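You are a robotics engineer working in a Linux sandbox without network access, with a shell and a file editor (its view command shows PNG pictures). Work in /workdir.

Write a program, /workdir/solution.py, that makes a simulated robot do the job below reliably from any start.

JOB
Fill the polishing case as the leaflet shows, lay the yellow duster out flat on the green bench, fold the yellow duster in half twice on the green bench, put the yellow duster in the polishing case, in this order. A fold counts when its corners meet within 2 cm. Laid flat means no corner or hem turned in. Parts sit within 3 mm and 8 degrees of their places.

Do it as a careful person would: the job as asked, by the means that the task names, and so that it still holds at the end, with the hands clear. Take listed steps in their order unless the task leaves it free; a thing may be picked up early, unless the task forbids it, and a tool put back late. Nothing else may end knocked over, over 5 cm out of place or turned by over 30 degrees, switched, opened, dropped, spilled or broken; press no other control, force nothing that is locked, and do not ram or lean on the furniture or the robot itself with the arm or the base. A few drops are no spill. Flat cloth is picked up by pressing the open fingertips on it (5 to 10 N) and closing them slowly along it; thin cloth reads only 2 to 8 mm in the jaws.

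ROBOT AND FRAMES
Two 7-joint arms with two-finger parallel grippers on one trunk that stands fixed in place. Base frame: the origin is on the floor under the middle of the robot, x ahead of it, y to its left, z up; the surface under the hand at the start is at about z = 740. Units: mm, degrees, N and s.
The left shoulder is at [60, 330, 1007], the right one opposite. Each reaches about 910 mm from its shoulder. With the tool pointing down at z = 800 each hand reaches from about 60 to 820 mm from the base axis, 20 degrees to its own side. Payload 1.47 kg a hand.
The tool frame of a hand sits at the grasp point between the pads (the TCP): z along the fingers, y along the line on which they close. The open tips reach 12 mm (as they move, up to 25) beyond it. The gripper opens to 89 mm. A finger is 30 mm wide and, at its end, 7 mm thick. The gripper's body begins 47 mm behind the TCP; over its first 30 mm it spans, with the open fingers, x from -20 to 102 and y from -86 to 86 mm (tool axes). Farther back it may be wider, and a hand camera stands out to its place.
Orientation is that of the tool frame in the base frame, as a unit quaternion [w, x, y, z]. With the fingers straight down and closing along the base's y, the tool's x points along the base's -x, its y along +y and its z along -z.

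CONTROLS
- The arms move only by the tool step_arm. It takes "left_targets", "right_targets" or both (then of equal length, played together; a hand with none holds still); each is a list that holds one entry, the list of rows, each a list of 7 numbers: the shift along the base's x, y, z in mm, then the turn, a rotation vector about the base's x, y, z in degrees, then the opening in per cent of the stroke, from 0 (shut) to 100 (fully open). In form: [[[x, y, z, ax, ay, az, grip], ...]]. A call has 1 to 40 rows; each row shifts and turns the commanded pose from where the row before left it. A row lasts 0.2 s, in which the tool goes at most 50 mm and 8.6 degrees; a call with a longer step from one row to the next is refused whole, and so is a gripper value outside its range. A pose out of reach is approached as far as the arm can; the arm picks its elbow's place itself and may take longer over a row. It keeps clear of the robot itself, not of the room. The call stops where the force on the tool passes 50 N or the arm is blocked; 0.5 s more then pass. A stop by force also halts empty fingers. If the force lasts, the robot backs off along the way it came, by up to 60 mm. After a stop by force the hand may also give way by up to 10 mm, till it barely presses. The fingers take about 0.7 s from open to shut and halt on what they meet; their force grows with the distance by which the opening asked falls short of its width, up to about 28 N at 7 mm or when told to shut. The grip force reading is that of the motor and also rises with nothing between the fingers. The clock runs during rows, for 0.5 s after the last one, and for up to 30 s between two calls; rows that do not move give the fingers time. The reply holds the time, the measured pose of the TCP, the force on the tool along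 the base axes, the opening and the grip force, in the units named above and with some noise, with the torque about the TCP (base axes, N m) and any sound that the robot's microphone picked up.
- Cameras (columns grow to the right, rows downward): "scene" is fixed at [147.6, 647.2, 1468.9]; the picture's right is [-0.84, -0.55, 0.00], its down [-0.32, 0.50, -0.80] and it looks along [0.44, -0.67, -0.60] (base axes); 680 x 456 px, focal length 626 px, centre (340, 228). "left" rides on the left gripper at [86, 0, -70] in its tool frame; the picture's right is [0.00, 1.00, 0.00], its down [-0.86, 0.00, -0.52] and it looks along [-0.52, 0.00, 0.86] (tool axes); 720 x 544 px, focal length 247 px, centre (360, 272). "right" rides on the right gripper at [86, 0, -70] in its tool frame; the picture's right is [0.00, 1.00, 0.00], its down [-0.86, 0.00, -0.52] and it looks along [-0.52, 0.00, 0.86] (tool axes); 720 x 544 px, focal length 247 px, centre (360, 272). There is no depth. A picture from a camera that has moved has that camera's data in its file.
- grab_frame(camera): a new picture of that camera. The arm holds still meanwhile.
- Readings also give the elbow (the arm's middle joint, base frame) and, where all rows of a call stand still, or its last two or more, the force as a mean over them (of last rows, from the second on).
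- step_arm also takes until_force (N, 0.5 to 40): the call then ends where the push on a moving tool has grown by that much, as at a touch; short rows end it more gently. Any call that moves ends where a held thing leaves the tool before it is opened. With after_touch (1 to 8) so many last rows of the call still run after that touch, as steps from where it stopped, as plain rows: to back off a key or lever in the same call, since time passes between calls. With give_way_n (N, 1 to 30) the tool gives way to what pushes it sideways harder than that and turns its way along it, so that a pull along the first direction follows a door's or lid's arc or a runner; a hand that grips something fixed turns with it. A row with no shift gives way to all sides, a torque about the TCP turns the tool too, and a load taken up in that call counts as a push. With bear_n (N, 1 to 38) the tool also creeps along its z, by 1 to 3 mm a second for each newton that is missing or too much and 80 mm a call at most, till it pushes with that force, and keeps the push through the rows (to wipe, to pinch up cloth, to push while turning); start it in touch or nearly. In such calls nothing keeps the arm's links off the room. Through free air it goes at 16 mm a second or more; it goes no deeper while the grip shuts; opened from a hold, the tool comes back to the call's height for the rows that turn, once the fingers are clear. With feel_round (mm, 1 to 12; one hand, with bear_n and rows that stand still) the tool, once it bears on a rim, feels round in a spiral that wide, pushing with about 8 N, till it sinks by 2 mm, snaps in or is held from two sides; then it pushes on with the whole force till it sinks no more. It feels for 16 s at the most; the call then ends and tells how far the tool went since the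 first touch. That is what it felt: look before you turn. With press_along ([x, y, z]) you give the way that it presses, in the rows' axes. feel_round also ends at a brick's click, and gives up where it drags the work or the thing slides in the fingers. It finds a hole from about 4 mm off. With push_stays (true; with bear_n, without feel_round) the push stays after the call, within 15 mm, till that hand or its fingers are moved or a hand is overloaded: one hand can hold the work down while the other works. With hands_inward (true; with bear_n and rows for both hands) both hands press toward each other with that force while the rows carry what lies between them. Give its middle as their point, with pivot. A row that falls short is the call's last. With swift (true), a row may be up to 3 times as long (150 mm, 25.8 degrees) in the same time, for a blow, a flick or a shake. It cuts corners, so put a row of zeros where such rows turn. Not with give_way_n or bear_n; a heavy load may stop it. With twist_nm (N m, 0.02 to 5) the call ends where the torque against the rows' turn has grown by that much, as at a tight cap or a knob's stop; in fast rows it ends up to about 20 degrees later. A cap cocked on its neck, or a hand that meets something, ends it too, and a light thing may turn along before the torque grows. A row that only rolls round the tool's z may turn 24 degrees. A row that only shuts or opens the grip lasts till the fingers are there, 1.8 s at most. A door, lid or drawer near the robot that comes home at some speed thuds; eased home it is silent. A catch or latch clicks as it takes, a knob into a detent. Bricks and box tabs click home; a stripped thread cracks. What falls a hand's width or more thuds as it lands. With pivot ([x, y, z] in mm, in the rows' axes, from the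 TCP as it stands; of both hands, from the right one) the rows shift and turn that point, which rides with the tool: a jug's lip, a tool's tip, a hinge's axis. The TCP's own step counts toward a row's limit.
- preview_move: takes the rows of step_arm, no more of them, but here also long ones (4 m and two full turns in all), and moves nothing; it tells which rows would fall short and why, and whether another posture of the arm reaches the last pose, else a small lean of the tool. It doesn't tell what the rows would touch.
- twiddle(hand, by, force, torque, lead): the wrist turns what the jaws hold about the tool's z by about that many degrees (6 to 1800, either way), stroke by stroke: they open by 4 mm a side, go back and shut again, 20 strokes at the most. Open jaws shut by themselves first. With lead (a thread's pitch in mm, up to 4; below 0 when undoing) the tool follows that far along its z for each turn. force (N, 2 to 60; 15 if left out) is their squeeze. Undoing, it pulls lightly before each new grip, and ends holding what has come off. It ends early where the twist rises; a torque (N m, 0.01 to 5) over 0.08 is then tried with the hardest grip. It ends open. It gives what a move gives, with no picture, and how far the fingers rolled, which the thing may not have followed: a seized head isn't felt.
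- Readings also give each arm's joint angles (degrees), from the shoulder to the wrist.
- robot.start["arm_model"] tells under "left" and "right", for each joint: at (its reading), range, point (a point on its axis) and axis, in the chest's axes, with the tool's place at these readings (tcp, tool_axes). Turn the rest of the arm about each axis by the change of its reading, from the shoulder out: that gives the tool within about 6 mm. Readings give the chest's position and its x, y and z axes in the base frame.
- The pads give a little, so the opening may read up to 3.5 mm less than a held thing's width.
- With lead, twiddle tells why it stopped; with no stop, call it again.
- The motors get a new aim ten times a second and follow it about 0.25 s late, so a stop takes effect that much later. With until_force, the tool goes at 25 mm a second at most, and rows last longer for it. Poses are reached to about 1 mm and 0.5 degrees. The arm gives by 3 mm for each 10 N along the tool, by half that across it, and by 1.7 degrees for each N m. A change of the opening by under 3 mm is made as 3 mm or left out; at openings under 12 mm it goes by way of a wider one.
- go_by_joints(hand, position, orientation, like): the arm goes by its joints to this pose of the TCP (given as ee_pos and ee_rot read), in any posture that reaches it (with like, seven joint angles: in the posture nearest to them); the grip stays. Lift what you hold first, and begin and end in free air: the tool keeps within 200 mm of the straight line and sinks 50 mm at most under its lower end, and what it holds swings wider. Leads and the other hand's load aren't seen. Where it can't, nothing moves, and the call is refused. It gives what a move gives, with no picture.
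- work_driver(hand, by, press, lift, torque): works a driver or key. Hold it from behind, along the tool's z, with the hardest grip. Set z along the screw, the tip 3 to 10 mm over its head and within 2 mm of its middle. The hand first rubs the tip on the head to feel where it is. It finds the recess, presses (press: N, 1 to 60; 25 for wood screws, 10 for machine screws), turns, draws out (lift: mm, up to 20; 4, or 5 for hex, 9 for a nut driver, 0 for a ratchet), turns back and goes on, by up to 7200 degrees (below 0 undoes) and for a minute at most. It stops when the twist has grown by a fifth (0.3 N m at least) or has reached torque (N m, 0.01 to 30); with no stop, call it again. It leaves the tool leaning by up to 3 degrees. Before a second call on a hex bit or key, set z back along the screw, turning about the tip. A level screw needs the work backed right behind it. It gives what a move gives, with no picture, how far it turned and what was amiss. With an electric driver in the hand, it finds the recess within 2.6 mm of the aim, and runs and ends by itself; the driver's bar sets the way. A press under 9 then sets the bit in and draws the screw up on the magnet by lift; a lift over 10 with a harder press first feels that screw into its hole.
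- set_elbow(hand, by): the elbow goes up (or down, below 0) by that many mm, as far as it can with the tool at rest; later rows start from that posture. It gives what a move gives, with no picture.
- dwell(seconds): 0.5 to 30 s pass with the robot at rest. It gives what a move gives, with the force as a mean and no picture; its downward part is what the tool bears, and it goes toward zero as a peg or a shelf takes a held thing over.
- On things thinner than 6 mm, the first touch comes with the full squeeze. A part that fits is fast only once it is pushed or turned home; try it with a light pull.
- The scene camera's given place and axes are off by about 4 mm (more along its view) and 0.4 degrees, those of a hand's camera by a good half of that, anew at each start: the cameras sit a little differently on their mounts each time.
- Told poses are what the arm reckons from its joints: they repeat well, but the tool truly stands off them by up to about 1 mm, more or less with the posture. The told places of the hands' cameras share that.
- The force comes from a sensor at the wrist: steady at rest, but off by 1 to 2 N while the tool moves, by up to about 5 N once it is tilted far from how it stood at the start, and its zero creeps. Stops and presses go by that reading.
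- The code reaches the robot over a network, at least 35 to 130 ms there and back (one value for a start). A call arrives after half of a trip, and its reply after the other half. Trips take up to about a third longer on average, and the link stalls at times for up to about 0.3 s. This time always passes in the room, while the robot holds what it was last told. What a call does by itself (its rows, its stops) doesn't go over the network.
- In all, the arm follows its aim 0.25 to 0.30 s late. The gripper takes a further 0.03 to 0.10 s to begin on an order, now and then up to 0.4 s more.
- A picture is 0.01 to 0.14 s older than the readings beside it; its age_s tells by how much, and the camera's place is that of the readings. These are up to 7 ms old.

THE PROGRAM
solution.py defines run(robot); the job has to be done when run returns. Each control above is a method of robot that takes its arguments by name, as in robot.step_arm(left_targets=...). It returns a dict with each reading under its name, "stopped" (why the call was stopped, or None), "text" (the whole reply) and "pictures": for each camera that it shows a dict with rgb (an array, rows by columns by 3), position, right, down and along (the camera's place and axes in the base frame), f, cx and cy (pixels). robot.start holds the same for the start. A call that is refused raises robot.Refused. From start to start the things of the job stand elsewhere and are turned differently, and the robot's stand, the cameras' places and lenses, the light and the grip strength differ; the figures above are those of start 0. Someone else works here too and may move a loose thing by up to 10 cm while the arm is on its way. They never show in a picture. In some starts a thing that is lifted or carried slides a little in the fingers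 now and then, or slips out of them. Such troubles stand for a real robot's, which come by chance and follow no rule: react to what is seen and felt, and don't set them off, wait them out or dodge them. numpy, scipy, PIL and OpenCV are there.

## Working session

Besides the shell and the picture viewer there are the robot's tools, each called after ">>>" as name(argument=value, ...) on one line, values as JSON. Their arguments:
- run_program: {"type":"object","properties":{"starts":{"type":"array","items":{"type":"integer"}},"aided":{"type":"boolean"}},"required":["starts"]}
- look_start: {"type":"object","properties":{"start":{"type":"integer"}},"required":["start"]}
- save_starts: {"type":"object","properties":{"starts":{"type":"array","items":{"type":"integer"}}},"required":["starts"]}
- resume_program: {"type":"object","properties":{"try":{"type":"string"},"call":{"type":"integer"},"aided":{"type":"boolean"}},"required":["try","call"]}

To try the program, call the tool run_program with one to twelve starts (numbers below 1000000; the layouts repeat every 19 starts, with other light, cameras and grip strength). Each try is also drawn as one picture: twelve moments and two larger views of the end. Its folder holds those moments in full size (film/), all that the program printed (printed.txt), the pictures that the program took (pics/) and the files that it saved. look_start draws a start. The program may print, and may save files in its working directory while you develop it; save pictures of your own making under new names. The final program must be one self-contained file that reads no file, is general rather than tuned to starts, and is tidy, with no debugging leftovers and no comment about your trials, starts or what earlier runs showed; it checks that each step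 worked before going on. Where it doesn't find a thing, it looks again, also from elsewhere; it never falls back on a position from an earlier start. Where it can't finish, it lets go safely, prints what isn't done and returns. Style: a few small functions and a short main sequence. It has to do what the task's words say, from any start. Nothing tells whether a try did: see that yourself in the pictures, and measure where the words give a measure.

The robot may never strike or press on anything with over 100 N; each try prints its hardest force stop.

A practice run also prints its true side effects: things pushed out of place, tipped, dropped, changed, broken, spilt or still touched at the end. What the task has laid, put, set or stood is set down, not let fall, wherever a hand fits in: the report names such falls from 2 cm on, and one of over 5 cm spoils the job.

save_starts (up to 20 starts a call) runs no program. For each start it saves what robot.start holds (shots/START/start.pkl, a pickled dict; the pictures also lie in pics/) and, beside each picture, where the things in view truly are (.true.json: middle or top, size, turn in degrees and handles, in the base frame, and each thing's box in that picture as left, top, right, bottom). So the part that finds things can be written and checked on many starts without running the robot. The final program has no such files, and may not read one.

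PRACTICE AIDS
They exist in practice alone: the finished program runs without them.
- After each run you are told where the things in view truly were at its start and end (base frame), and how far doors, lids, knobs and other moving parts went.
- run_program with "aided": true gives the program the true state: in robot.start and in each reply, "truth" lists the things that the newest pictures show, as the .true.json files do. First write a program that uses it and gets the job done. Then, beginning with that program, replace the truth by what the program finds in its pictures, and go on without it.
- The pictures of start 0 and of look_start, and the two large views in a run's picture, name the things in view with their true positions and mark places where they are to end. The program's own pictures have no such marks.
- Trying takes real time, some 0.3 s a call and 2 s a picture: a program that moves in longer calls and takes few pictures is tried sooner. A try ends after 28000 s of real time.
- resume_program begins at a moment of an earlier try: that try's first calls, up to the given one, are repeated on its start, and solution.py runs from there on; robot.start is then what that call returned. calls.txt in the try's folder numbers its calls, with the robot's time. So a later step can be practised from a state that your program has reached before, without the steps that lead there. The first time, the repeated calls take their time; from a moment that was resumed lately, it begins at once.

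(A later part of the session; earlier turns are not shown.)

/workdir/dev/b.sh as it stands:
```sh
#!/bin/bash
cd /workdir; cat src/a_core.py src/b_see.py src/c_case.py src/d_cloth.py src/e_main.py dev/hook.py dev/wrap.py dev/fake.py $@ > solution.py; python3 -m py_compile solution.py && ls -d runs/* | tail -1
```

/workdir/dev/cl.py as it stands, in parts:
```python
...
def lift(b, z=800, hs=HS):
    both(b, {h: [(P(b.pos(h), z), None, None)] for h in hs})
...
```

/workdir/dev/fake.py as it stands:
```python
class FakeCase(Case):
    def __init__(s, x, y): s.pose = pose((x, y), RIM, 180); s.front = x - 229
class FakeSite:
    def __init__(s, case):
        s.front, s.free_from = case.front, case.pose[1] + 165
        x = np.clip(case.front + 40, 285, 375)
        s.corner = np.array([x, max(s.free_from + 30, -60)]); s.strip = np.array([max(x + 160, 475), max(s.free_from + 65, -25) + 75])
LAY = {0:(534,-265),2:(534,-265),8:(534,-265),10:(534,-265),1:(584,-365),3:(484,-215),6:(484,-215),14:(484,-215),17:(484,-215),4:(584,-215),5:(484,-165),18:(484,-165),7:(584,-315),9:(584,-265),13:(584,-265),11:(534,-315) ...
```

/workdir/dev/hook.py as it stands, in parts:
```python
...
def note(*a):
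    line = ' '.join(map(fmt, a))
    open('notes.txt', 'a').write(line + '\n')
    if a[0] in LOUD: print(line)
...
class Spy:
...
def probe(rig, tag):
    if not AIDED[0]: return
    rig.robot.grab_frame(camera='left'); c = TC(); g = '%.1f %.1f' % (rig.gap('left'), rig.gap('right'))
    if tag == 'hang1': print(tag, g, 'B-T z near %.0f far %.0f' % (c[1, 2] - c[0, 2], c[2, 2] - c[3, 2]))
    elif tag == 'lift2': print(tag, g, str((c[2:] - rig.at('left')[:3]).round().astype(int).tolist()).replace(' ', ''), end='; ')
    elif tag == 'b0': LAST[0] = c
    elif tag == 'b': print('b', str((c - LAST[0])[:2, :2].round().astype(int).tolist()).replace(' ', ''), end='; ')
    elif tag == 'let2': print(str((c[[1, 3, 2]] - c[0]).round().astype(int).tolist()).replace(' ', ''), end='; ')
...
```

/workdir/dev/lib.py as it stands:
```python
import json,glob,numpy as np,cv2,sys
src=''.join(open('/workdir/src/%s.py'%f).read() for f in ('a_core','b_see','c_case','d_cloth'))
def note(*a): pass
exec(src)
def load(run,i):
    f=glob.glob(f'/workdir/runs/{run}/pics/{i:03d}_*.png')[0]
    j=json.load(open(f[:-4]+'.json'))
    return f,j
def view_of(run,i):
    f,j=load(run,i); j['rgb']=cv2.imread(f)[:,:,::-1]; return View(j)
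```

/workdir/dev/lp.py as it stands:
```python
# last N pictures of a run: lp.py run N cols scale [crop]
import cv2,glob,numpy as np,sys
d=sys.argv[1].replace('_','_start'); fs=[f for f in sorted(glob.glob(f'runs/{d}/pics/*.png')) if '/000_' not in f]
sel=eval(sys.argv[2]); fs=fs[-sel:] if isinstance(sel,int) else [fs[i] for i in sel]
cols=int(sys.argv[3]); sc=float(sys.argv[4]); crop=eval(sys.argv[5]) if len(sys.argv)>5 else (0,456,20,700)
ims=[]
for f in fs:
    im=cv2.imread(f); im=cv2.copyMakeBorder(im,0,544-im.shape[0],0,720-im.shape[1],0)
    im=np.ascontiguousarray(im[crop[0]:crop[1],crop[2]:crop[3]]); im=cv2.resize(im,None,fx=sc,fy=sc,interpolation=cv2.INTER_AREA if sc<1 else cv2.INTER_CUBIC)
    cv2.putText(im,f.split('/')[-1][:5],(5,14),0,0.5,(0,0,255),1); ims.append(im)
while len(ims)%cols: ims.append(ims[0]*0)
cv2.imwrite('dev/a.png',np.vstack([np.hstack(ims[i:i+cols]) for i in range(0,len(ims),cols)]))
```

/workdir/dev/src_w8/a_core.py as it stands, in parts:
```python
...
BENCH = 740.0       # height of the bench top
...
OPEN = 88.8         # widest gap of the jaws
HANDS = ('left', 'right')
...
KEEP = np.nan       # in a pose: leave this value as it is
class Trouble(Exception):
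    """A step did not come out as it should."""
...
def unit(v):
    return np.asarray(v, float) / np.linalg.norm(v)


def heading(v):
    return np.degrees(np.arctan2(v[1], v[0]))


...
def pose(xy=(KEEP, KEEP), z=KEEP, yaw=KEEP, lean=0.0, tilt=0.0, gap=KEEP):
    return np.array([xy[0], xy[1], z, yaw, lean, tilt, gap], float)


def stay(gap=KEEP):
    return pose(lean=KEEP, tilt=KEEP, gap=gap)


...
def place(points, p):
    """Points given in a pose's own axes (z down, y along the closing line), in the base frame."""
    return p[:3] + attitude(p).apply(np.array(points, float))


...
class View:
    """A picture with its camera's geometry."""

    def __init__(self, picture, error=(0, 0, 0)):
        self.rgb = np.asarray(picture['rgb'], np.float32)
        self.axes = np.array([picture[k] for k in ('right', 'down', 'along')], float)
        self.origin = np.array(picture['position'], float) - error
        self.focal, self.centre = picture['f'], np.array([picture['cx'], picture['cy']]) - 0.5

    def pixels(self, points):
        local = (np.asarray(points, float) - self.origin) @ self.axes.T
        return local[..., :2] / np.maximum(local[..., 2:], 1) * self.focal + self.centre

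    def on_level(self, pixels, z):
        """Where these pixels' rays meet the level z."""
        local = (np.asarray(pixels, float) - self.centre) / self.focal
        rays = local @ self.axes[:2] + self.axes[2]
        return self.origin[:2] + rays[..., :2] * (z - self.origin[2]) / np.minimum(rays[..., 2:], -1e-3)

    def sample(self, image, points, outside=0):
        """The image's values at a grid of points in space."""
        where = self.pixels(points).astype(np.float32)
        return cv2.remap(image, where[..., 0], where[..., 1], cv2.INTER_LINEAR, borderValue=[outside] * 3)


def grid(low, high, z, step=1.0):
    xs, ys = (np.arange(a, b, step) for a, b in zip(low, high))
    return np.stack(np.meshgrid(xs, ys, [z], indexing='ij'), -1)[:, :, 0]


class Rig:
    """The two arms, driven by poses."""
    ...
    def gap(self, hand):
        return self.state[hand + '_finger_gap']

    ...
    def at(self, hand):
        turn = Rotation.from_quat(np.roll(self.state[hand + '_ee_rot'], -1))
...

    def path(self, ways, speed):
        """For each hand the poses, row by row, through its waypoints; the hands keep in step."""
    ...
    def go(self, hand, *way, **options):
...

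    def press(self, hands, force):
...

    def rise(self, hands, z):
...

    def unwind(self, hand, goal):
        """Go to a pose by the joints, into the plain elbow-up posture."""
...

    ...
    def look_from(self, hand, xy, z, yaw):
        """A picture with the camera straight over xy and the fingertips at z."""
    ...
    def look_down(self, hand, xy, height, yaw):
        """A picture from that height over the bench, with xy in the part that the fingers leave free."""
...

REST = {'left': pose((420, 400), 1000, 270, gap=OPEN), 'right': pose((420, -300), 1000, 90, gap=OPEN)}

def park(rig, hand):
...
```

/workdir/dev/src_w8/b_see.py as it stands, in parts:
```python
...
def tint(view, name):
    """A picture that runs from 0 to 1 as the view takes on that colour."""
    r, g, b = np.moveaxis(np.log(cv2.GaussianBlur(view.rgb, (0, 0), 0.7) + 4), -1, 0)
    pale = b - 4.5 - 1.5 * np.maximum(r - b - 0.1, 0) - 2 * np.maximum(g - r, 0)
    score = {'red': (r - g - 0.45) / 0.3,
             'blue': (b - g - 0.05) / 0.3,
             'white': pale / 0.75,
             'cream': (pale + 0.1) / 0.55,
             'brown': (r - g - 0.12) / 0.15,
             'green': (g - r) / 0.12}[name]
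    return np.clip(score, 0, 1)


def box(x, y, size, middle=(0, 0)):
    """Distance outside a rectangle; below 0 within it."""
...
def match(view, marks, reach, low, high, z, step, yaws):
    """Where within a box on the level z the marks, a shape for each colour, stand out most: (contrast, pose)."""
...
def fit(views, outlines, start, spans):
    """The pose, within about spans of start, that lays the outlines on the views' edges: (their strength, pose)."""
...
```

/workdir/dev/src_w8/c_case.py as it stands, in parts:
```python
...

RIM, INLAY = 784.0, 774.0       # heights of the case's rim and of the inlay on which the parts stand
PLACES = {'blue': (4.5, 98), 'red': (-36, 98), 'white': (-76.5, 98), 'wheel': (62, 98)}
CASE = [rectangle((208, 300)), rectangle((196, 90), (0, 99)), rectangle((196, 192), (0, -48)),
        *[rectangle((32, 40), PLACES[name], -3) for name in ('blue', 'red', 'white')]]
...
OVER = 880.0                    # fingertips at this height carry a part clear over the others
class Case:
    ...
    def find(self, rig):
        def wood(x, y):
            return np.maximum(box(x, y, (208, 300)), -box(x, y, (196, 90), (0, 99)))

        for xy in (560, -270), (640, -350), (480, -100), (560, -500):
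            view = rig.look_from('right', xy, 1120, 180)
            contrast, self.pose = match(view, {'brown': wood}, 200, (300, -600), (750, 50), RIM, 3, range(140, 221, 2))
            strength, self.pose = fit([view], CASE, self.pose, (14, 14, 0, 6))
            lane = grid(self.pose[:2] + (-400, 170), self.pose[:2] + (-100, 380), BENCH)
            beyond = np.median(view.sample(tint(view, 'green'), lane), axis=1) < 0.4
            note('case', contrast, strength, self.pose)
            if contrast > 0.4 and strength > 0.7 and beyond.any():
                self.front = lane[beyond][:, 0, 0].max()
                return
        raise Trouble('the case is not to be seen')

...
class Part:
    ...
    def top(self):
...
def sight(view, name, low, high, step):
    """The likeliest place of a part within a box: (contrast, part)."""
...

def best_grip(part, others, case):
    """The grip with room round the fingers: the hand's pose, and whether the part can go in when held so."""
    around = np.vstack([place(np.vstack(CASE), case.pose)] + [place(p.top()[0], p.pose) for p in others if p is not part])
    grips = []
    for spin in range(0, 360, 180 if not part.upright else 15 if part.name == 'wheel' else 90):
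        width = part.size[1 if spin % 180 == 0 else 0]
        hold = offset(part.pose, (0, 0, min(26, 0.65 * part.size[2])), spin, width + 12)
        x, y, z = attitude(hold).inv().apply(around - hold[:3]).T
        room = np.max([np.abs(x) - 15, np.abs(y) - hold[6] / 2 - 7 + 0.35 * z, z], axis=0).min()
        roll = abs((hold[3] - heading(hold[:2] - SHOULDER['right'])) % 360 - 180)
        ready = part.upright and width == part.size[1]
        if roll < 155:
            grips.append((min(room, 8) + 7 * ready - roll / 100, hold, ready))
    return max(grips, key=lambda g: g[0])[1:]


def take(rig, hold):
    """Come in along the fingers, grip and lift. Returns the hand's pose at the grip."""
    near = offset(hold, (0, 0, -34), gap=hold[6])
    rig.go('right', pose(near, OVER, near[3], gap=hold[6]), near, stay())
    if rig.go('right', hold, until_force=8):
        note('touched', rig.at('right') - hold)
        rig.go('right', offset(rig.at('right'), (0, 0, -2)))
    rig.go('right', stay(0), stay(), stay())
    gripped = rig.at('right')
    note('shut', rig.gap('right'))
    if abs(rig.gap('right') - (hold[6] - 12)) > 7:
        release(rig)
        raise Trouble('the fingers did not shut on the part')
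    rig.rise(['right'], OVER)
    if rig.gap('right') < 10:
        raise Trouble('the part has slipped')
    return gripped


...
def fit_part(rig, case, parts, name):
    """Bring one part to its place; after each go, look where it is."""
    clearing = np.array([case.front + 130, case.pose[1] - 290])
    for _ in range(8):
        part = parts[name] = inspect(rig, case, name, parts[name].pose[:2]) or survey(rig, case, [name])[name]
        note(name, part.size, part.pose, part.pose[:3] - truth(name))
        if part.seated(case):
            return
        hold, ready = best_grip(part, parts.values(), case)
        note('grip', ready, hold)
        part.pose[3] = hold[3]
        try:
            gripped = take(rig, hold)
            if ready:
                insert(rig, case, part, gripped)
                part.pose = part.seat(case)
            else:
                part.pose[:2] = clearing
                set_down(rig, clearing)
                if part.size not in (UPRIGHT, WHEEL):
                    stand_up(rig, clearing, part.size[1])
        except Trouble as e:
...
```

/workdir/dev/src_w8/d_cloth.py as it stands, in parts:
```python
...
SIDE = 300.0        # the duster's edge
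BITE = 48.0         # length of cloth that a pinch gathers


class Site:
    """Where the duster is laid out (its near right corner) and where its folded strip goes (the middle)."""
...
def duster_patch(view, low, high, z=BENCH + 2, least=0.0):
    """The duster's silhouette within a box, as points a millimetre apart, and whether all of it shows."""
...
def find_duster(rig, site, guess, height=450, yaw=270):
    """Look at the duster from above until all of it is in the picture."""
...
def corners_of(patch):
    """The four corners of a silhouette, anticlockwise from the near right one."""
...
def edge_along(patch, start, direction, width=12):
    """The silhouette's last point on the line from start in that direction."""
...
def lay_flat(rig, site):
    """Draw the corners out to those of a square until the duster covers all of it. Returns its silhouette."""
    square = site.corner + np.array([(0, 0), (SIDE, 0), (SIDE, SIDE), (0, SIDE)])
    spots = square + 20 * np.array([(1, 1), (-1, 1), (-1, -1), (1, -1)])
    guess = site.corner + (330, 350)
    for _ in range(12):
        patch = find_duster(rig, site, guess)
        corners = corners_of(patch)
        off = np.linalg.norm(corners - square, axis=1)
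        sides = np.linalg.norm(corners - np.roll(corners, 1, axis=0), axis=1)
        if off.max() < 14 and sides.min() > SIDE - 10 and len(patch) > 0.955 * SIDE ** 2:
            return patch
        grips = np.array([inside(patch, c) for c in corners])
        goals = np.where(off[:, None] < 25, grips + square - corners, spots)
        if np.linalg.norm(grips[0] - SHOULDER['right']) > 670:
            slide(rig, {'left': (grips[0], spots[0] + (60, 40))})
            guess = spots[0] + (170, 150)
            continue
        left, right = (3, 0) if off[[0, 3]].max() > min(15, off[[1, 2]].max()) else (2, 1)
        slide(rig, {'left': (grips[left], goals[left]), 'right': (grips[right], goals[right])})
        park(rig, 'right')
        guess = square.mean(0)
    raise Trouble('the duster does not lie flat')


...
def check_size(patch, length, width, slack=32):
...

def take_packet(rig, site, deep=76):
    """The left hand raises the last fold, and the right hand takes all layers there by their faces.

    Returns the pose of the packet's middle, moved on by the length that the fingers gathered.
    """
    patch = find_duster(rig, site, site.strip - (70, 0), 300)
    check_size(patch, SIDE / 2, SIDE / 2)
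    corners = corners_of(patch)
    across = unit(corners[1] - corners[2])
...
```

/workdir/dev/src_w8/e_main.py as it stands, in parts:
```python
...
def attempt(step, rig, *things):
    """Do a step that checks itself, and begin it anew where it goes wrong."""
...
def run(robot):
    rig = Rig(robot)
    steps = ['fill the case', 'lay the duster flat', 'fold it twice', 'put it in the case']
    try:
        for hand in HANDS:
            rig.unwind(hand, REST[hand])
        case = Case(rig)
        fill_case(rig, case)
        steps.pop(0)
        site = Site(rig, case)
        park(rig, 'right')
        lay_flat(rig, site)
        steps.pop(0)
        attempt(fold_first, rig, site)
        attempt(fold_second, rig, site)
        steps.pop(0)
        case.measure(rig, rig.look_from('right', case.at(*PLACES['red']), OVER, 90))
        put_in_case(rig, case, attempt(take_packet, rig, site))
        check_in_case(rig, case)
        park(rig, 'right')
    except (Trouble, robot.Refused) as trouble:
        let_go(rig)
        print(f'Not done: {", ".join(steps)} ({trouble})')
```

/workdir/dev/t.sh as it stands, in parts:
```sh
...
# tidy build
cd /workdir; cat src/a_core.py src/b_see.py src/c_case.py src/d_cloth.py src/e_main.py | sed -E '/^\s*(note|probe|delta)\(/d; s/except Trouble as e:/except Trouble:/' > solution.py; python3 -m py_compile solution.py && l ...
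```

>>> resume_program(try="154_start61", call=242, aided=true)

```text
start 61: the program ran to its end; ended at 478 s after 36 calls; force stops 0; side effects: none; picture: runs/164_start61/film.png
truly, at the start (base frame, mm): white compound bar middle [398.0, -209.0, 783.0], turned -22.0 degrees; red compound bar middle [407.0, -101.0, 783.0], turned 65.0 degrees; blue compound bar middle [426.0, -266.0, 783.0], turned -4.0 degrees; hard buffing wheel middle [404.0, -334.0, 762.0], turned -163.0 degrees; yellow duster middle [707.0, 368.0, 753.0], its own corners [[590.0, 298.0, 741.0], [807.0, 291.0, 741.0], [812.0, 448.0, 741.0], [611.0, 457.0, 741.0]], 39% lying open; green bench top [745.0, -142.0, 740.0], turned -90.0 degrees; polishing case top [584.0, -168.0, 758.0], turned -90.0 degrees; polishing board middle [542.0, -215.0, 746.0], turned -90.0 degrees; polishing case middle [584.0, -215.0, 779.0], turned -90.0 degrees
truly, at the end (base frame, mm): white compound bar middle [507.0, -311.0, 805.0], turned -91.0 degrees; red compound bar middle [548.0, -311.0, 805.0], turned 90.0 degrees; blue compound bar middle [587.0, -311.0, 805.0], turned -90.0 degrees; hard buffing wheel middle [645.0, -311.0, 784.0], turned -162.0 degrees; yellow duster middle [581.0, -160.0, 762.0], its own corners [[512.0, -85.0, 759.0], [521.0, -86.0, 759.0], [510.0, -91.0, 762.0], [507.0, -88.0, 759.0]], 27% lying open; green bench top [745.0, -142.0, 740.0], turned -90.0 degrees; polishing case top [584.0, -166.0, 758.0], turned -90.0 degrees; polishing case middle [584.0, -214.0, 779.0], turned -90.0 degrees; polishing board middle [542.0, -215.0, 746.0], turned -90.0 degrees; polishing leaflet middle [857.0, -187.0, 873.0], turned -88.0 degrees
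truly, parts that move: brown carton back bottom flap turns from 90 (shut) to 0 (open) degrees: 0 at the start, 0 to 0 on the way, 0 at the end; brown carton back wall turns from 90 (shut) to 0 (open) degrees: 178 at the start, 178 to 178 on the way, 178 at the end
start 89/89 9,-5,0|-4,-1,5|-1,-2,11; slid 70/89 8,-5,0|-4,-1,1|-2,0,4; [58.7, -99.5, -113.9, 104.4, -19.8, 77.9, -22.0] [-1. -2. -1.]
shut 3/89 10,-4,-2|-4,1,1|-2,0,8; hung 3/89 9,-4,-2|-5,-5,4|-3,-8,7; over 3/89 9,-4,-1|-5,-4,5|-3,-8,7; laid 3/89 9,-3,-2|-6,-5,6|-5,-9,8; [162.3, -66.6, -121.5, 103.4, -115.8, 14.8, 121.6] [-0. -2. -0.]
let 16/89 9,-1,0|-5,-3,0|-2,-6,3; case spread 14 B1,T2,B2-T1 [[9,-1,0],[-5,-3,0],[-2,-6,3]]
```

>>> resume_program(try="154_start73", call=257, aided=true)

```text
start 73: the program ran to its end; ended at 472 s after 36 calls; force stops 0; side effects: none; picture: runs/165_start73/film.png
truly, at the start (base frame, mm): white compound bar middle [254.0, -163.0, 783.0], turned -33.0 degrees; red compound bar middle [274.0, -208.0, 783.0], turned -90.0 degrees; blue compound bar middle [259.0, -423.0, 783.0], turned -118.0 degrees; hard buffing wheel middle [269.0, -290.0, 762.0], turned 18.0 degrees; yellow duster middle [614.0, 292.0, 753.0], its own corners [[521.0, 194.0, 741.0], [732.0, 246.0, 741.0], [694.0, 398.0, 741.0], [498.0, 352.0, 741.0]], 40% lying open; green bench top [595.0, -192.0, 740.0], turned -90.0 degrees; polishing case top [434.0, -217.0, 758.0], turned -90.0 degrees; polishing case middle [434.0, -265.0, 779.0], turned -90.0 degrees; polishing board middle [392.0, -265.0, 746.0], turned -90.0 degrees; polishing leaflet middle [685.0, -280.0, 873.0], turned -97.0 degrees
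truly, at the end (base frame, mm): white compound bar middle [357.0, -361.0, 805.0], turned -90.0 degrees; red compound bar middle [398.0, -361.0, 805.0], turned -90.0 degrees; blue compound bar middle [438.0, -362.0, 805.0], turned -90.0 degrees; hard buffing wheel middle [495.0, -362.0, 784.0], turned 8.0 degrees; yellow duster middle [436.0, -210.0, 762.0], its own corners [[365.0, -134.0, 759.0], [375.0, -138.0, 759.0], [364.0, -144.0, 763.0], [360.0, -142.0, 759.0]], 28% lying open; green bench top [595.0, -192.0, 740.0], turned -90.0 degrees; polishing case top [434.0, -216.0, 758.0], turned -90.0 degrees; polishing case middle [434.0, -264.0, 779.0], turned -90.0 degrees; polishing board middle [392.0, -265.0, 746.0], turned -90.0 degrees; polishing leaflet middle [685.0, -280.0, 873.0], turned -97.0 degrees
start 89/89 10,-6,0|-4,-3,0|-1,-2,6; slid 70/89 10,-5,2|-4,-3,1|-1,1,8; [-37.6, 57.2, -36.8, 120.1, 53.3, 111.8, -104.6] [-1.  1. -1.]
shut 4/89 11,-6,-2|-4,-1,1|0,-1,4; hung 3/89 10,-4,-5|-4,-1,0|0,-4,2; over 3/89 11,-4,-6|-4,-1,-1|0,-4,2; laid 3/89 10,-4,-5|-4,-1,0|0,-4,2; [159.7, -75.7, -106.6, 123.6, -134.4, 40.9, 138.7] [-1.  0. -0.]
let 16/89 10,-4,0|-5,-8,0|-1,-10,4; case spread 16 B1,T2,B2-T1 [[10,-4,0],[-5,-8,0],[-1,-10,4]]
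```

```bash
cd /workdir && cat > dev/two.sh <<'E'
#!/bin/bash
# two.sh sel cols scale runs...
sel=$1; cols=$2; sc=$3; shift 3; i=0
for r in $@; do python3 dev/lp.py $r "$sel" $cols $sc "(0,400,110,610)"; cp dev/a.png /tmp/two_$i.png; i=$((i+1)); done
python3 -c "
import cv2,numpy as np
cv2.imwrite('dev/a.png',np.vstack([cv2.imread('/tmp/two_%d.png'%k) for k in range($i)]))"
E
chmod +x dev/two.sh; dev/two.sh "[-6,-5,-3,-1]" 4 0.6 164_61 165_73
```

```text
(no output)
```

View /workdir/dev/a.png

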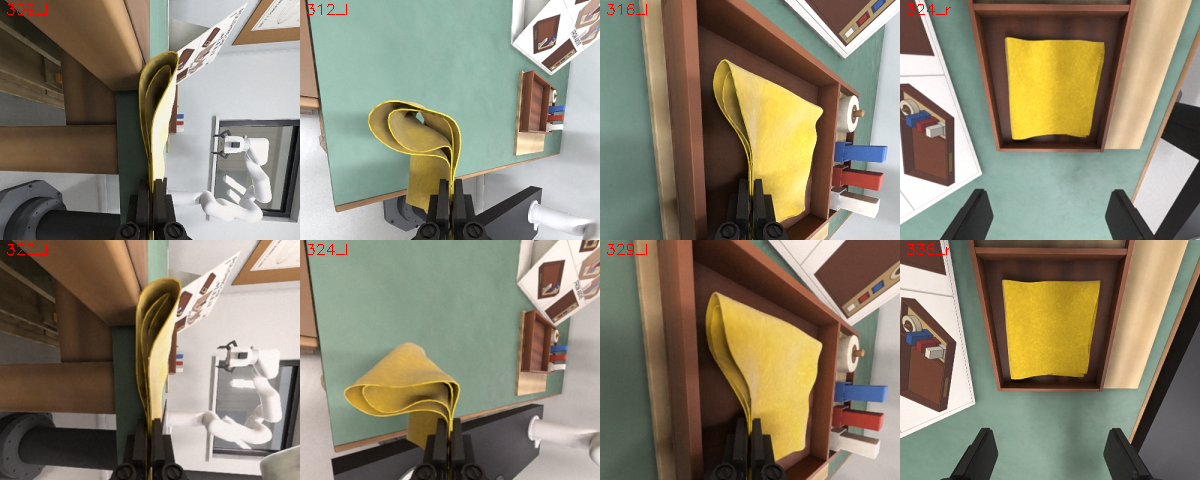

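```bash
cd /workdir && cat > dev/e22.py <<'E'
exec(open('/workdir/dev/lib.py').read())
exec(open('/workdir/dev/fake.py').read().split('LAY = ')[1].join(['LAY = ','']))
import os
seen={}
for d in sorted(glob.glob('runs/*_start*')):
    n,s=map(int,os.path.basename(d).split('_start'))
    if n<125 or s in seen: continue
    fs=sorted(glob.glob(d+'/pics/*_right.json'))[1:2]
    if not fs: continue
    j=json.load(open(fs[0]))
    if abs(j['position'][2]-1214)>10: continue
    v=view_of(os.path.basename(d),int(os.path.basename(fs[0])[:3]))
    seen[s]=v
rows=[]
for s,v in sorted(seen.items()):
    cx,cy=LAY[s%19]
    L=np.log(cv2.GaussianBlur(v.rgb,(0,0),0.7)+4)
    def reg(lo,hi,z): 
        a=np.median(v.sample(L,grid(np.add((cx,cy),lo),np.add((cx,cy),hi),z,2)).reshape(-1,3),0); return [a[0]-a[1],a[2]-a[1],a[1]]
    a=np.median(L[505:540,280:440].reshape(-1,3),0)
    rows.append([a[0]-a[1],a[2]-a[1],a[1]]+reg((-150,-300),(0,-200),740)+reg((-60,0),(60,100),758)+reg((25,-135),(45,-65),774)+reg((-290,170),(-260,300),740))
R=np.array(rows); np.set_printoptions(precision=2,suppress=True,linewidth=170)
print(len(R)); print('body|bench|floor of case|inlay|beyond'); print(R.mean(0)); print(R.std(0)); print(R.min(0)); print(R.max(0))
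D=R-np.tile(R[:,:3],5); print('rel'); print(D.mean(0)); print(D.std(0)); print(D.min(0)); print(D.max(0))
E
python3 dev/e22.py
```

```text
22
body|bench|floor of case|inlay|beyond
[ 0.03 -0.04  5.21 -0.18 -0.12  4.97  0.32 -0.13  4.72  0.16 -0.28  5.15  0.03 -0.03  4.85]
[0.03 0.03 0.1  0.03 0.03 0.11 0.05 0.04 0.13 0.03 0.04 0.1  0.03 0.05 0.65]
[-0.   -0.1   4.94 -0.23 -0.19  4.73  0.24 -0.23  4.47  0.12 -0.35  4.99 -0.02 -0.13  3.43]
[ 0.08  0.04  5.34 -0.14 -0.07  5.13  0.42 -0.06  4.9   0.21 -0.23  5.34  0.12  0.11  5.45]
rel
[ 0.    0.    0.   -0.22 -0.08 -0.25  0.28 -0.09 -0.49  0.13 -0.24 -0.06 -0.01  0.01 -0.37]
[0.   0.   0.   0.01 0.01 0.08 0.04 0.03 0.1  0.01 0.01 0.06 0.02 0.03 0.66]
[ 0.    0.    0.   -0.24 -0.1  -0.5   0.21 -0.16 -0.76  0.11 -0.26 -0.2  -0.03 -0.04 -1.79]
[ 0.    0.    0.   -0.2  -0.07 -0.13  0.38 -0.05 -0.33  0.15 -0.21  0.11  0.05  0.08  0.22]
```

```bash
cd /workdir && cat > dev/e23.py <<'E'
import cv2,glob,numpy as np
np.set_printoptions(precision=3,suppress=True,linewidth=170)
for run in ('157_start193','157_start199','157_start200','154_start75','154_start65'):
  for cam in ('left','right'):
    R=[]
    for f in sorted(glob.glob(f'runs/{run}/pics/*_{cam}.png')):
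        im=cv2.imread(f)[:,:,::-1].astype(float); L=np.log(im+4)
        a=np.median(L[505:540,280:440].reshape(-1,3),0)
        t=L[:300]; m=(t[...,1]-t[...,0]>0.1)&(t[...,1]>t[...,2]); b=np.median(t[m],0) if m.sum()>5000 else np.full(3,np.nan)
        R.append([a[0]-a[1],a[2]-a[1],a[1],b[0]-b[1],b[2]-b[1],b[1]])
    R=np.array(R); print(run,cam,len(R),'first',R[0,:3],'mean',np.nanmean(R,0),'sd',np.nanstd(R,0))
E
python3 dev/e23.py
```

```text
157_start193 left 14 first [0.011 0.047 5.242] mean [ 0.014  0.026  5.429 -0.193 -0.063  5.13 ] sd [0.01  0.011 0.118 0.009 0.003 0.052]
157_start193 right 38 first [-0.009  0.034  5.434] mean [-0.005  0.005  5.313 -0.215 -0.084  5.004] sd [0.016 0.015 0.087 0.013 0.01  0.095]
157_start199 left 13 first [0.013 0.    5.03 ] mean [ 0.008 -0.007  5.293 -0.202 -0.103  5.007] sd [0.011 0.014 0.129 0.006 0.002 0.041]
157_start199 right 37 first [0.    0.013 5.004] mean [ 0.004 -0.026  4.955 -0.208 -0.109  4.853] sd [0.011 0.015 0.104 0.012 0.012 0.128]
157_start200 left 13 first [ 0.039 -0.011  5.176] mean [ 0.034 -0.017  5.401 -0.171 -0.114  5.113] sd [0.011 0.015 0.113 0.007 0.004 0.042]
157_start200 right 40 first [-0.01   0.014  5.347] mean [-0.002 -0.026  5.289 -0.212 -0.102  5.013] sd [0.013 0.014 0.088 0.012 0.014 0.122]
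154_start75 left 1 first [ 0.044 -0.026  5.043] mean [ 0.044 -0.026  5.043 -0.141 -0.141  5.075] sd [0. 0. 0. 0. 0. 0.]
154_start75 right 45 first [ 0.06  -0.048  5.268] mean [ 0.053 -0.068  5.107 -0.142 -0.184  4.895] sd [0.017 0.019 0.079 0.009 0.007 0.119]
154_start65 left 17 first [ 0.044 -0.013  5.043] mean [ 0.05  -0.038  5.312 -0.148 -0.135  5.074] sd [0.011 0.015 0.12  0.006 0.005 0.061]
154_start65 right 45 first [0.045 0.    5.165] mean [ 0.046 -0.022  5.17  -0.154 -0.133  4.805] sd [0.012 0.015 0.094 0.015 0.009 0.093]
```

```bash
cd /workdir && ls runs/154_start75/pics | head -12; ls runs/154_start75; cat dev/e19.py | head -40; head -12 runs/154_start75/notes.txt
```

```text
000_left.json
000_left.png
000_right.json
000_right.png
000_scene.json
000_scene.png
009_right.json
009_right.png
013_right.json
013_right.png
018_right.json
018_right.png
calls.txt
film
film.png
joints.txt
notes.txt
pics
printed.txt
solution.py
VARS = [dict(G=72,N=10,at=40,k='hem'), dict(G=72,N=10,at=40,k='end'), dict(G=38,N=5,at=35,k='crease')]
def run(robot):
    V = variant(VARS, 42); G = V['G']
    b = Bot(robot); h = 'right'
    c = cc(b, 'left', 'start'); L = c[:2, :2].mean(0)
    e = dirv(10); n = dirv(100)
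    b.go('left', [450, 300, 950], g=100)
    if V['k'] == 'crease': yaw, d, edge, drop, x = 190, n, L + e * V['at'] - n * 154, 0, 584 + V['at'] - 75
    if V['k'] == 'end': yaw, d, edge, drop, x = 100, e, L - n * V['at'] - e * 8, 4, 584 + V['at'] - 75
    if V['k'] == 'hem': yaw, d, edge, drop, x = 190, -n, L + e * V['at'] + n * 6, 4, 584 - V['at'] + 75
    b.go(h, P(edge, 900), down(yaw))
    edge_pinch(b, h, edge, d, down(yaw), G, V['N'], drop); gaps(b); cc(b, h, 'pinched')
    p = b.pos(h)[:2]
    both(b, {h: [(P(p + d * 15, 830), down(yaw), None), (P(p + d * 60, 935), None, None)]}, speed=12); gaps(b); cc(b, h, 'hang')
    if V['k'] == 'hem': turn(b, h, 190, 360, [x, -40, 935])
    else: b.go(h, [x, -40, 935], down(180), speed=15)
    both(b, {h: [([x, -70, 900], None, None), ([x, -130, 870], None, None)]}, speed=12)
    both(b, {h: [([x, -220, 835], None, None), ([x, -300 + G * .75, 800], None, None)]}, speed=12)
    both(b, {h: [(None, None, 65), ([x, -300 + G * .75, 850], None, None), ([x, -200, 930], None, 100)]}, speed=12); cc(b, h, 'end')
case 0.53 0.66 [490.6, -262.7, 784.0, 180.0, 0.0, 0.0]
case 0.52 0.66 [490.0, -263.7, 784.0, 181.0, 0.0, 0.0]
case 0.57 0.65 [485.1, -260.2, 784.0, 180.1, 0.0, 0.0]
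case 0.47 1.27 [483.9, -165.9, 784.0, 180.0, 0.0, 0.0]
calibrated [487.0, -163.9, 787.9, 180.2, 0.0, 0.0] [481.0, -163.7, 787.1, 180.1, 0.0, 0.0] [-0.1, 3.0, -3.5]
survey blue 0.73 [321.9, -193.8, 820.0, 260.0, 0.0, 0.0]
inspect blue 0.95 18.25 22 30 62
inspect blue 0.94 1.00 22 30 62
survey red 0.67 [325.9, -173.8, 852.0, 170.0, 0.0, 0.0]
inspect red 0.81 46.10 22 30 62
inspect red 0.90 2.24 22 30 62
survey white 0.34 [279.9, -253.8, 770.0, 130.0, 0.0, 0.0]
```

```bash
cd /workdir && python3 - <<'E'
s=open('src/a_core.py').read()
s=s.replace('''    """A picture with its camera's geometry."""

    def __init__(self, picture, error=(0, 0, 0)):
        self.rgb = np.asarray(picture['rgb'], np.float32)
''','''    """A hand camera's picture with its geometry. The gripper's white body, at its foot, sets the colours right."""

    def __init__(self, picture, error=(0, 0, 0)):
        rgb = np.asarray(picture['rgb'], np.float32)
        white = np.median(rgb[-40:-4, 280:-280], axis=(0, 1))
        self.rgb = rgb * (white[1] / white)
''')
open('src/a_core.py','w').write(s)
s=open('src/b_see.py').read()
a=s.index("    pale = b"); b=s.index("    return np.clip(score")
s=s[:a]+'''    pale = b - 4.53 - 1.5 * np.maximum(r - b - 0.04, 0) - 2 * np.maximum(g - r - 0.03, 0)
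    score = {'red': (r - g - 0.42) / 0.3,
             'blue': (b - g - 0.08) / 0.3,
             'white': pale / 0.75,
             'cream': (pale + 0.1) / 0.55,
             'brown': (r - g - 0.12) / 0.12,
             'green': (g - r - 0.05) / 0.12}[name]
'''+s[b:]
open('src/b_see.py','w').write(s)
E
cat > dev/e24.py <<'E'
exec(open('/workdir/dev/lib.py').read())
exec('LAY = '+open('/workdir/dev/fake.py').read().split('LAY = ')[1])
import os
def wood(x, y):
    return np.maximum(box(x, y, (208, 300)), -box(x, y, (196, 90), (0, 99)))
seen=set()
for d in sorted(glob.glob('runs/*_start*'))[::-1]:
    n,s=map(int,os.path.basename(d).split('_start'))
    if n<125 or s in seen: continue
    for f in sorted(glob.glob(d+'/pics/*_right.json'))[1:5]:
        j=json.load(open(f))
        if abs(j['position'][2]-1214)>10: continue
        seen.add(s); view=view_of(os.path.basename(d),int(os.path.basename(f)[:3]))
        contrast, p = match(view, {'brown': wood}, 200, (300, -600), (750, 50), RIM, 3, range(140, 221, 2))
        strength, p2 = fit([view], CASE, p, (14, 14, 0, 6))
        lane = grid(p2[:2] + (-400, 170), p2[:2] + (-100, 380), BENCH)
        beyond = np.median(view.sample(tint(view, 'green'), lane), axis=1) < 0.4
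        print(s,'%.2f %.2f'%(contrast,strength),(p[:2]-LAY[s%19]).round(),(p2[:2]-LAY[s%19]).round(),round(lane[beyond][:, 0, 0].max()-LAY[s%19][0]),end=' | ')
    if s in seen: print()
E
python3 dev/e24.py
```

```text
204 0.69 1.18 [ 5. -1.] [ 2. -1.] -222 | 
201 0.69 1.07 [ 6. -6.] [ 4. -5.] -219 | 201 0.61 1.14 [ 6. -3.] [ 4. -4.] -217 | 201 0.64 0.73 [-18. -24.] [-37.  -1.] -220 | 201 0.58 1.13 [ 6. -3.] [ 6. -2.] -217 | 
200 0.72 1.16 [ 0. -2.] [-1. -0.] -225 | 
199 0.76 1.09 [-2. -2.] [-1. -1.] -225 | 
195 0.62 1.17 [ 2. -3.] [ 0. -2.] -226 | 
193 0.66 1.17 [5. 2.] [4. 2.] -219 | 
75 0.65 1.17 [ 2. -3.] [-0. -2.] -225 | 75 0.55 1.23 [-19.  -3.] [-1. -2.] -224 | 75 0.68 1.06 [ 2. -3.] [ 1. -4.] -225 | 75 0.51 1.28 [ 2. 15.] [-0. -1.] -224 | 
74 0.70 1.15 [2. 2.] [-1.  2.] -226 | 
73 0.65 1.18 [-2.  1.] [-3.  0.] -223 | 
70 0.76 1.07 [-2.  1.] [-3.  0.] -228 | 
65 0.76 0.98 [0. 1.] [1. 1.] -221 | 
61 0.75 1.01 [1. 2.] [1. 2.] -224 | 
69 0.73 1.08 [3. 0.] [ 2. -0.] -220 | 
64 0.67 1.04 [-2.  3.] [-1.  2.] -227 | 
63 0.66 1.12 [2. 2.] [1. 2.] -225 | 
62 0.58 1.22 [2. 0.] [-1.  3.] -227 | 
60 0.66 1.15 [ 2. -1.] [0. 1.] -227 | 
59 0.74 1.06 [3. 1.] [ 1. -0.] -222 | 
58 0.71 1.00 [ 1. -4.] [ 1. -4.] -223 | 
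57 0.74 1.17 [0. 1.] [-1.  0.] -226 | 
54 0.64 1.20 [ 1. -5.] [-2. -4.] -226 | 
40 0.72 1.05 [ 3. -2.] [ 1. -1.] -222 | 
```

```bash
cd /workdir && sed -i 's/contrast > 0.4 and strength > 0.7/contrast > 0.4 and strength > 0.8/' src/c_case.py && cat > dev/e25.py <<'E'
exec(open('/workdir/dev/lib.py').read())
exec('LAY = '+open('/workdir/dev/fake.py').read().split('LAY = ')[1])
import os
NAMES = {'blue': 'blue compound bar', 'red': 'red compound bar', 'white': 'white compound bar', 'wheel': 'hard buffing wheel'}
T={}
for l in range(19):
    T[l]={}
    for f in glob.glob(f'shots/{l}/pics/*.true.json'):
        j=json.load(open(f)); j=j['things'] if isinstance(j,dict) else j
        for t in j:
            for k,n in NAMES.items():
                if t['name']==n and 'centre' in t: T[l][k]=np.array(t['centre'])
res={}
for d in sorted(glob.glob('runs/*_start*'))[::-1]:
    n,s=map(int,os.path.basename(d).split('_start'))
    if n not in (146,153,154,157): continue
    done=set(); c=np.array(LAY[s%19])
    fs=sorted(glob.glob(d+'/pics/*_right.json'))
    for kind,files in (('loose',fs[4:]),('seat',fs[::-1][2:12])):
      for f in files:
        j=json.load(open(f)); o=np.array(j['position'])
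        if abs(o[2]-974)>6: continue
        for k in NAMES:
            xy=T[s%19][k][:2] if kind=='loose' else c-np.array(PLACES[k])*(-1,1)
            if (kind,k) in done or np.linalg.norm(o[:2]-xy)>9: continue
            done.add((kind,k)); v=view_of(os.path.basename(d),int(os.path.basename(f)[:3]))
            con,part=sight(v,k,xy-65,xy+65,1)
            res.setdefault((kind,k),[]).append('%d:%.2f%s'%(s,con,'' if np.linalg.norm(part.pose[:2]-xy)<7 else '(off %d)'%np.linalg.norm(part.pose[:2]-xy)))
for k,v in res.items(): print(k,' '.join(sorted(v,key=lambda a:a.split(':')[1])[:9]),len(v))
E
timeout 560 python3 dev/e25.py
```

```text
('loose', 'blue') 199:0.90 65:0.90 63:0.90 204:0.91 200:0.91 195:0.91 69:0.91 65:0.91 64:0.91 23
('loose', 'wheel') 63:0.69 65:0.76 65:0.76 57:0.76 59:0.78 75:0.79 70:0.81 204:0.82 200:0.83 23
('loose', 'red') 199:0.89 61:0.89 64:0.89 200:0.90 75:0.90 61:0.90 57:0.91 70:0.92 69:0.92 22
('loose', 'white') 73:0.83 58:0.86 70:0.87 65:0.89 200:0.90 199:0.90 75:0.91 57:0.91 193:0.92 21
('seat', 'wheel') 64:0.70 199:0.72 75:0.73 65:0.73 61:0.73 69:0.73 60:0.74 74:0.75 70:0.75 19
('seat', 'white') 200:0.93 75:0.93 63:0.93 64:0.94 62:0.94 62:0.94 193:0.94(off 7) 195:0.95 74:0.95 20
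('seat', 'red') 75:0.93 70:0.94 200:0.95 195:0.95 193:0.95 73:0.95 65:0.95 64:0.95 58:0.95 21
('seat', 'blue') 199:0.94 75:0.94 70:0.94 65:0.94 64:0.94 62:0.94 61:0.94 57:0.94 200:0.95 22
```

```bash
cd /workdir && python3 - <<'E'
s=open('src/d_cloth.py').read()
a=s.index("def take_packet")
s=s[:a]+'''def bench_corner(rig, site):
    """The near left corner of the green top."""
    corner = np.array([site.front, site.corner[1] + 500])
    for _ in range(5):
        view = rig.look_from('left', corner + (70, -30), 950, 270)
        points = grid(corner - (40, 200), corner + (100, 55), BENCH)
        green = view.sample(tint(view, 'green'), points) > 0.4
        guess, corner = corner, np.array([points[green.mean(1) > 0.2, 0, 0].min(initial=corner[0] + 100),
                                          points[0, green.mean(0) > 0.4, 1].max(initial=corner[1] - 200)])
        if np.linalg.norm(corner - guess) < 25:
            return corner
    raise Trouble('the end of the bench is not to be seen')


def shove(rig, hand, start, goal):
    """Press the open fingertips on the folded duster and slide all its layers from one pose to another."""
    rig.go(hand, pose(start, start[2] + 80, start[3], gap=70), pose(start, start[2] + 4))
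    rig.press([hand], 5)
    rig.go(hand, pose(goal, yaw=goal[3]), speed=20, bear_n=5)
    rig.rise([hand], 860)


def hang_over(rig, site, goal):
    """Slide the folded duster till the middle of its open left edge is at the goal. Returns where that is."""
    guess = site.strip - (70, 0)
    for _ in range(5):
        patch, whole = duster_patch(rig.look_down('left', guess, 300, 270), guess - 120, guess + 120, least=WOOD)
        if not whole or len(patch) < 0.22 * SIDE ** 2:
            patch = find_duster(rig, site, guess, 350)
        check_size(patch, SIDE / 2, SIDE / 2)
        corners = corners_of(patch)
        out = unit(corners[2] + corners[3] - corners[0] - corners[1])
        edge = edge_along(patch, corners.mean(0), out, 40)
        note('edge', edge - goal, heading(out))
        if np.linalg.norm(edge - goal) < 9 and abs(heading(out) - 90) < 6:
            return edge
        shove(rig, 'left', pose(edge - 62 * out, BENCH, heading(-out)), pose(goal - (0, 62), yaw=270))
        guess = goal - (0, 75)
    raise Trouble('the folded duster does not slide to the end of the bench')


def slanted(xy, z, tilt, gap=KEEP, yaw=180):
    """A pose that points to the right and down, with the hand's body swung toward the robot."""
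    return pose(xy, z, yaw, -24, tilt, gap)


def take_packet(rig, site):
    """Let the folded duster stand out over the bench's end, take all its layers by their faces and lift it."""
    corner = bench_corner(rig, site)
    edge = hang_over(rig, site, corner + (73, 38))
    grip = np.array([edge[0] - OFF_MIDDLE, corner[1] + 10])
    rig.unwind('left', slanted(grip + (-35, 80), 860, 50))
    rig.go('left', slanted(grip + (-22, 50), BENCH + 5, 82, 60), stay(), speed=30)
    if rig.go('left', slanted(grip, BENCH - 2, 82), until_force=8):
        raise Trouble('there is no room beside the bench')
    rig.go('left', *[stay(gap) for gap in (45, 30, 15, 0, 0)])
    probe(rig, 'shut')
    if not 2 < rig.gap('left') < 8:
        rig.go('left', stay(60), stay(), slanted(grip + (-22, 50), BENCH + 5, 82))
        raise Trouble('the fingers did not get the folded duster')
    rig.go('left', slanted(grip, 770, 70), slanted(grip - (0, 30), 840, 50), slanted(grip - (0, 80), 920, 42), speed=15)


def put_in_case(rig, case):
    """Trail the hanging packet out over the compartment's floor, and draw the fingers off it."""
    def over(left, height, gap=KEEP):
        return slanted(case.at(-OFF_MIDDLE, -48 - left), FLOOR + height, 42, gap, case.pose[3])

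    rig.go('left', over(-40, 185), speed=30)
    rig.go('left', over(-52, 155), over(-42, 122), over(-12, 88), over(20, 52), over(40, 28), over(50, 16), speed=12)
    probe(rig, 'laid')
    rig.go('left', over(46, 21, 16), over(46, 21), over(84, 51), over(100, 120), speed=8)
    park(rig, 'left')


def check_in_case(rig, case):
    """See that the duster lies within the compartment; if not, slide it toward the middle."""
    middle = case.at(0, -48)
    for _ in range(3):
        view = rig.look_from('right', case.at(0, -20), 950, 90)
        patch, _ = duster_patch(view, middle - 200, middle + 200, FLOOR + 4, WOOD)
        if patch is None:
            break
        off = (patch.min(0) + patch.max(0)) / 2 - middle
        note('in case', patch.min(0) - middle, patch.max(0) - middle)
        if np.abs(patch - middle).max() < 98:
            return
        start = middle + np.clip(off, -35, 35) / 2
        shove(rig, 'right', pose(start, FLOOR, 90), pose(start - np.clip(off, -60, 60), yaw=90))
    raise Trouble('the duster does not lie within the case')
'''
s=s.replace('''BITE = 48.0         # length of cloth that a pinch gathers
''','''BITE = 48.0         # length of cloth that a pinch gathers
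OFF_MIDDLE = 22.0   # the folded duster is carried this far from an edge's middle, toward its corners
WOOD = 0.17         # wood is never as yellow as this
''')
open('src/d_cloth.py','w').write(s)

s=open('src/e_main.py').read()
s=s.replace('''        put_in_case(rig, case, attempt(take_packet, rig, site))
''','''        park(rig, 'right')
        attempt(take_packet, rig, site)
        put_in_case(rig, case)
''')
open('src/e_main.py','w').write(s)

s=open('src/a_core.py').read()
s=s.replace("'right': pose((420, -300), 1000, 90, gap=OPEN)","'right': pose((360, -520), 1000, 90, gap=OPEN)")
open('src/a_core.py','w').write(s)

s=open('src/c_case.py').read()
s=s.replace("RIM, INLAY = 784.0, 774.0       # heights of the case's rim and of the inlay on which the parts stand",
"RIM, INLAY, FLOOR = 784.0, 774.0, 758.0     # heights of the case's rim, the parts' inlay and the empty compartment")
s=s.replace('''def best_grip(part, others, case):
    """The grip with room round the fingers: the hand's pose, and whether the part can go in when held so."""
    around = np.vstack([place(np.vstack(CASE), case.pose)] + [place(p.top()[0], p.pose) for p in others if p is not part])
    grips = []''','''def best_grip(part, around):
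    """The grip with room round the fingers: the hand's pose, and whether the part can go in when held so."""
    grips = []''')
s=s.replace('''def take(rig, hold):
    """Come in along the fingers, grip and lift. Returns the hand's pose at the grip."""''','''def way_in(part, around, case):
    """How far the part can go away from the bench's edge without meeting anything."""
    x, y = (around[:, :2] - part.pose[:2]).T
    return max(0, np.min(x[(x > 0) & (np.abs(y) < 32)] - 34, initial=case.front + 90 - part.pose[0]))


def take(rig, hold, inward=0.0):
    """Come in along the fingers, grip, and lift away from the bench's edge. Returns the hand's pose at the grip."""''')
s=s.replace('''    rig.rise(['right'], OVER)
    if rig.gap('right') < 10:
        raise Trouble('the part has slipped')''','''    rig.go('right', *[pose(gripped[:2] + (x, 0), z, *gripped[3:6])
                      for x, z in ((0, gripped[2] + 8), (inward, gripped[2] + 20), (inward, OVER))])
    if rig.gap('right') < 10:
        raise Trouble('the part has slipped')''')
s=s.replace('''        hold, ready = best_grip(part, parts.values(), case)
''','''        around = np.vstack([place(np.vstack(CASE), case.pose)] + [place(p.top()[0], p.pose) for p in parts.values() if p is not part])
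        hold, ready = best_grip(part, around)
''')
s=s.replace("gripped = take(rig, hold)\n            if ready","gripped = take(rig, hold, way_in(part, around, case))\n            if ready")
open('src/c_case.py','w').write(s)

s=open('dev/hook.py').read()
s=s.replace("    elif tag == 'b0':","    elif tag in ('shut', 'laid'): print(tag, g, str((c[[1, 3, 2]] - c[0]).round().astype(int).tolist()).replace(' ', ''), rig.state['left_joint angles'], end='; ')\n    elif tag == 'b0':")
open('dev/hook.py','w').write(s)
E
cat > dev/x_j.py <<'E'
# dry run of the transfer's postures in the air for all case places
def run(robot):
    rig = Rig(Spy(robot))
    for hand in HANDS: rig.unwind(hand, REST[hand])
    J = lambda: np.round(rig.state['left_joint angles']).astype(int).tolist()
    for cx, cy in sorted(set(LAY.values())):
        case = FakeCase(cx, cy); grip = np.array([cx - 226 + 51, cy + 733]); U = 90
        try:
            rig.go('left', pose(grip, 950, 270))
            rig.unwind('left', slanted(grip + (-35, 80), 860 + U, 50))
            rig.go('left', slanted(grip + (-22, 50), BENCH + 5 + U, 82, 60), slanted(grip, BENCH - 2 + U, 82), speed=30)
            print((cx, cy), J(), round(rig.state['left_elbow'][2]) - U, end=' ')
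            rig.go('left', slanted(grip, 770 + U, 70), slanted(grip - (0, 30), 840 + U, 50), slanted(grip - (0, 80), 920 + U, 42))
            over = lambda left, height: slanted(case.at(-OFF_MIDDLE, -48 - left), FLOOR + height + U, 42)
            rig.go('left', over(-40, 185)); rig.go('left', over(-52, 155)); print(J(), end=' ')
            rig.go('left', over(50, 16)); print(J(), (rig.at('left') - over(50, 16))[:6].round().astype(int).tolist())
            rig.go('left', over(100, 120)); park(rig, 'left')
        except (Trouble, robot.Refused) as e: print('FAIL', e, J()); rig.unwind('left', REST['left'])
E
dev/b.sh dev/x_j.py
```

```text
runs/165_start73
```

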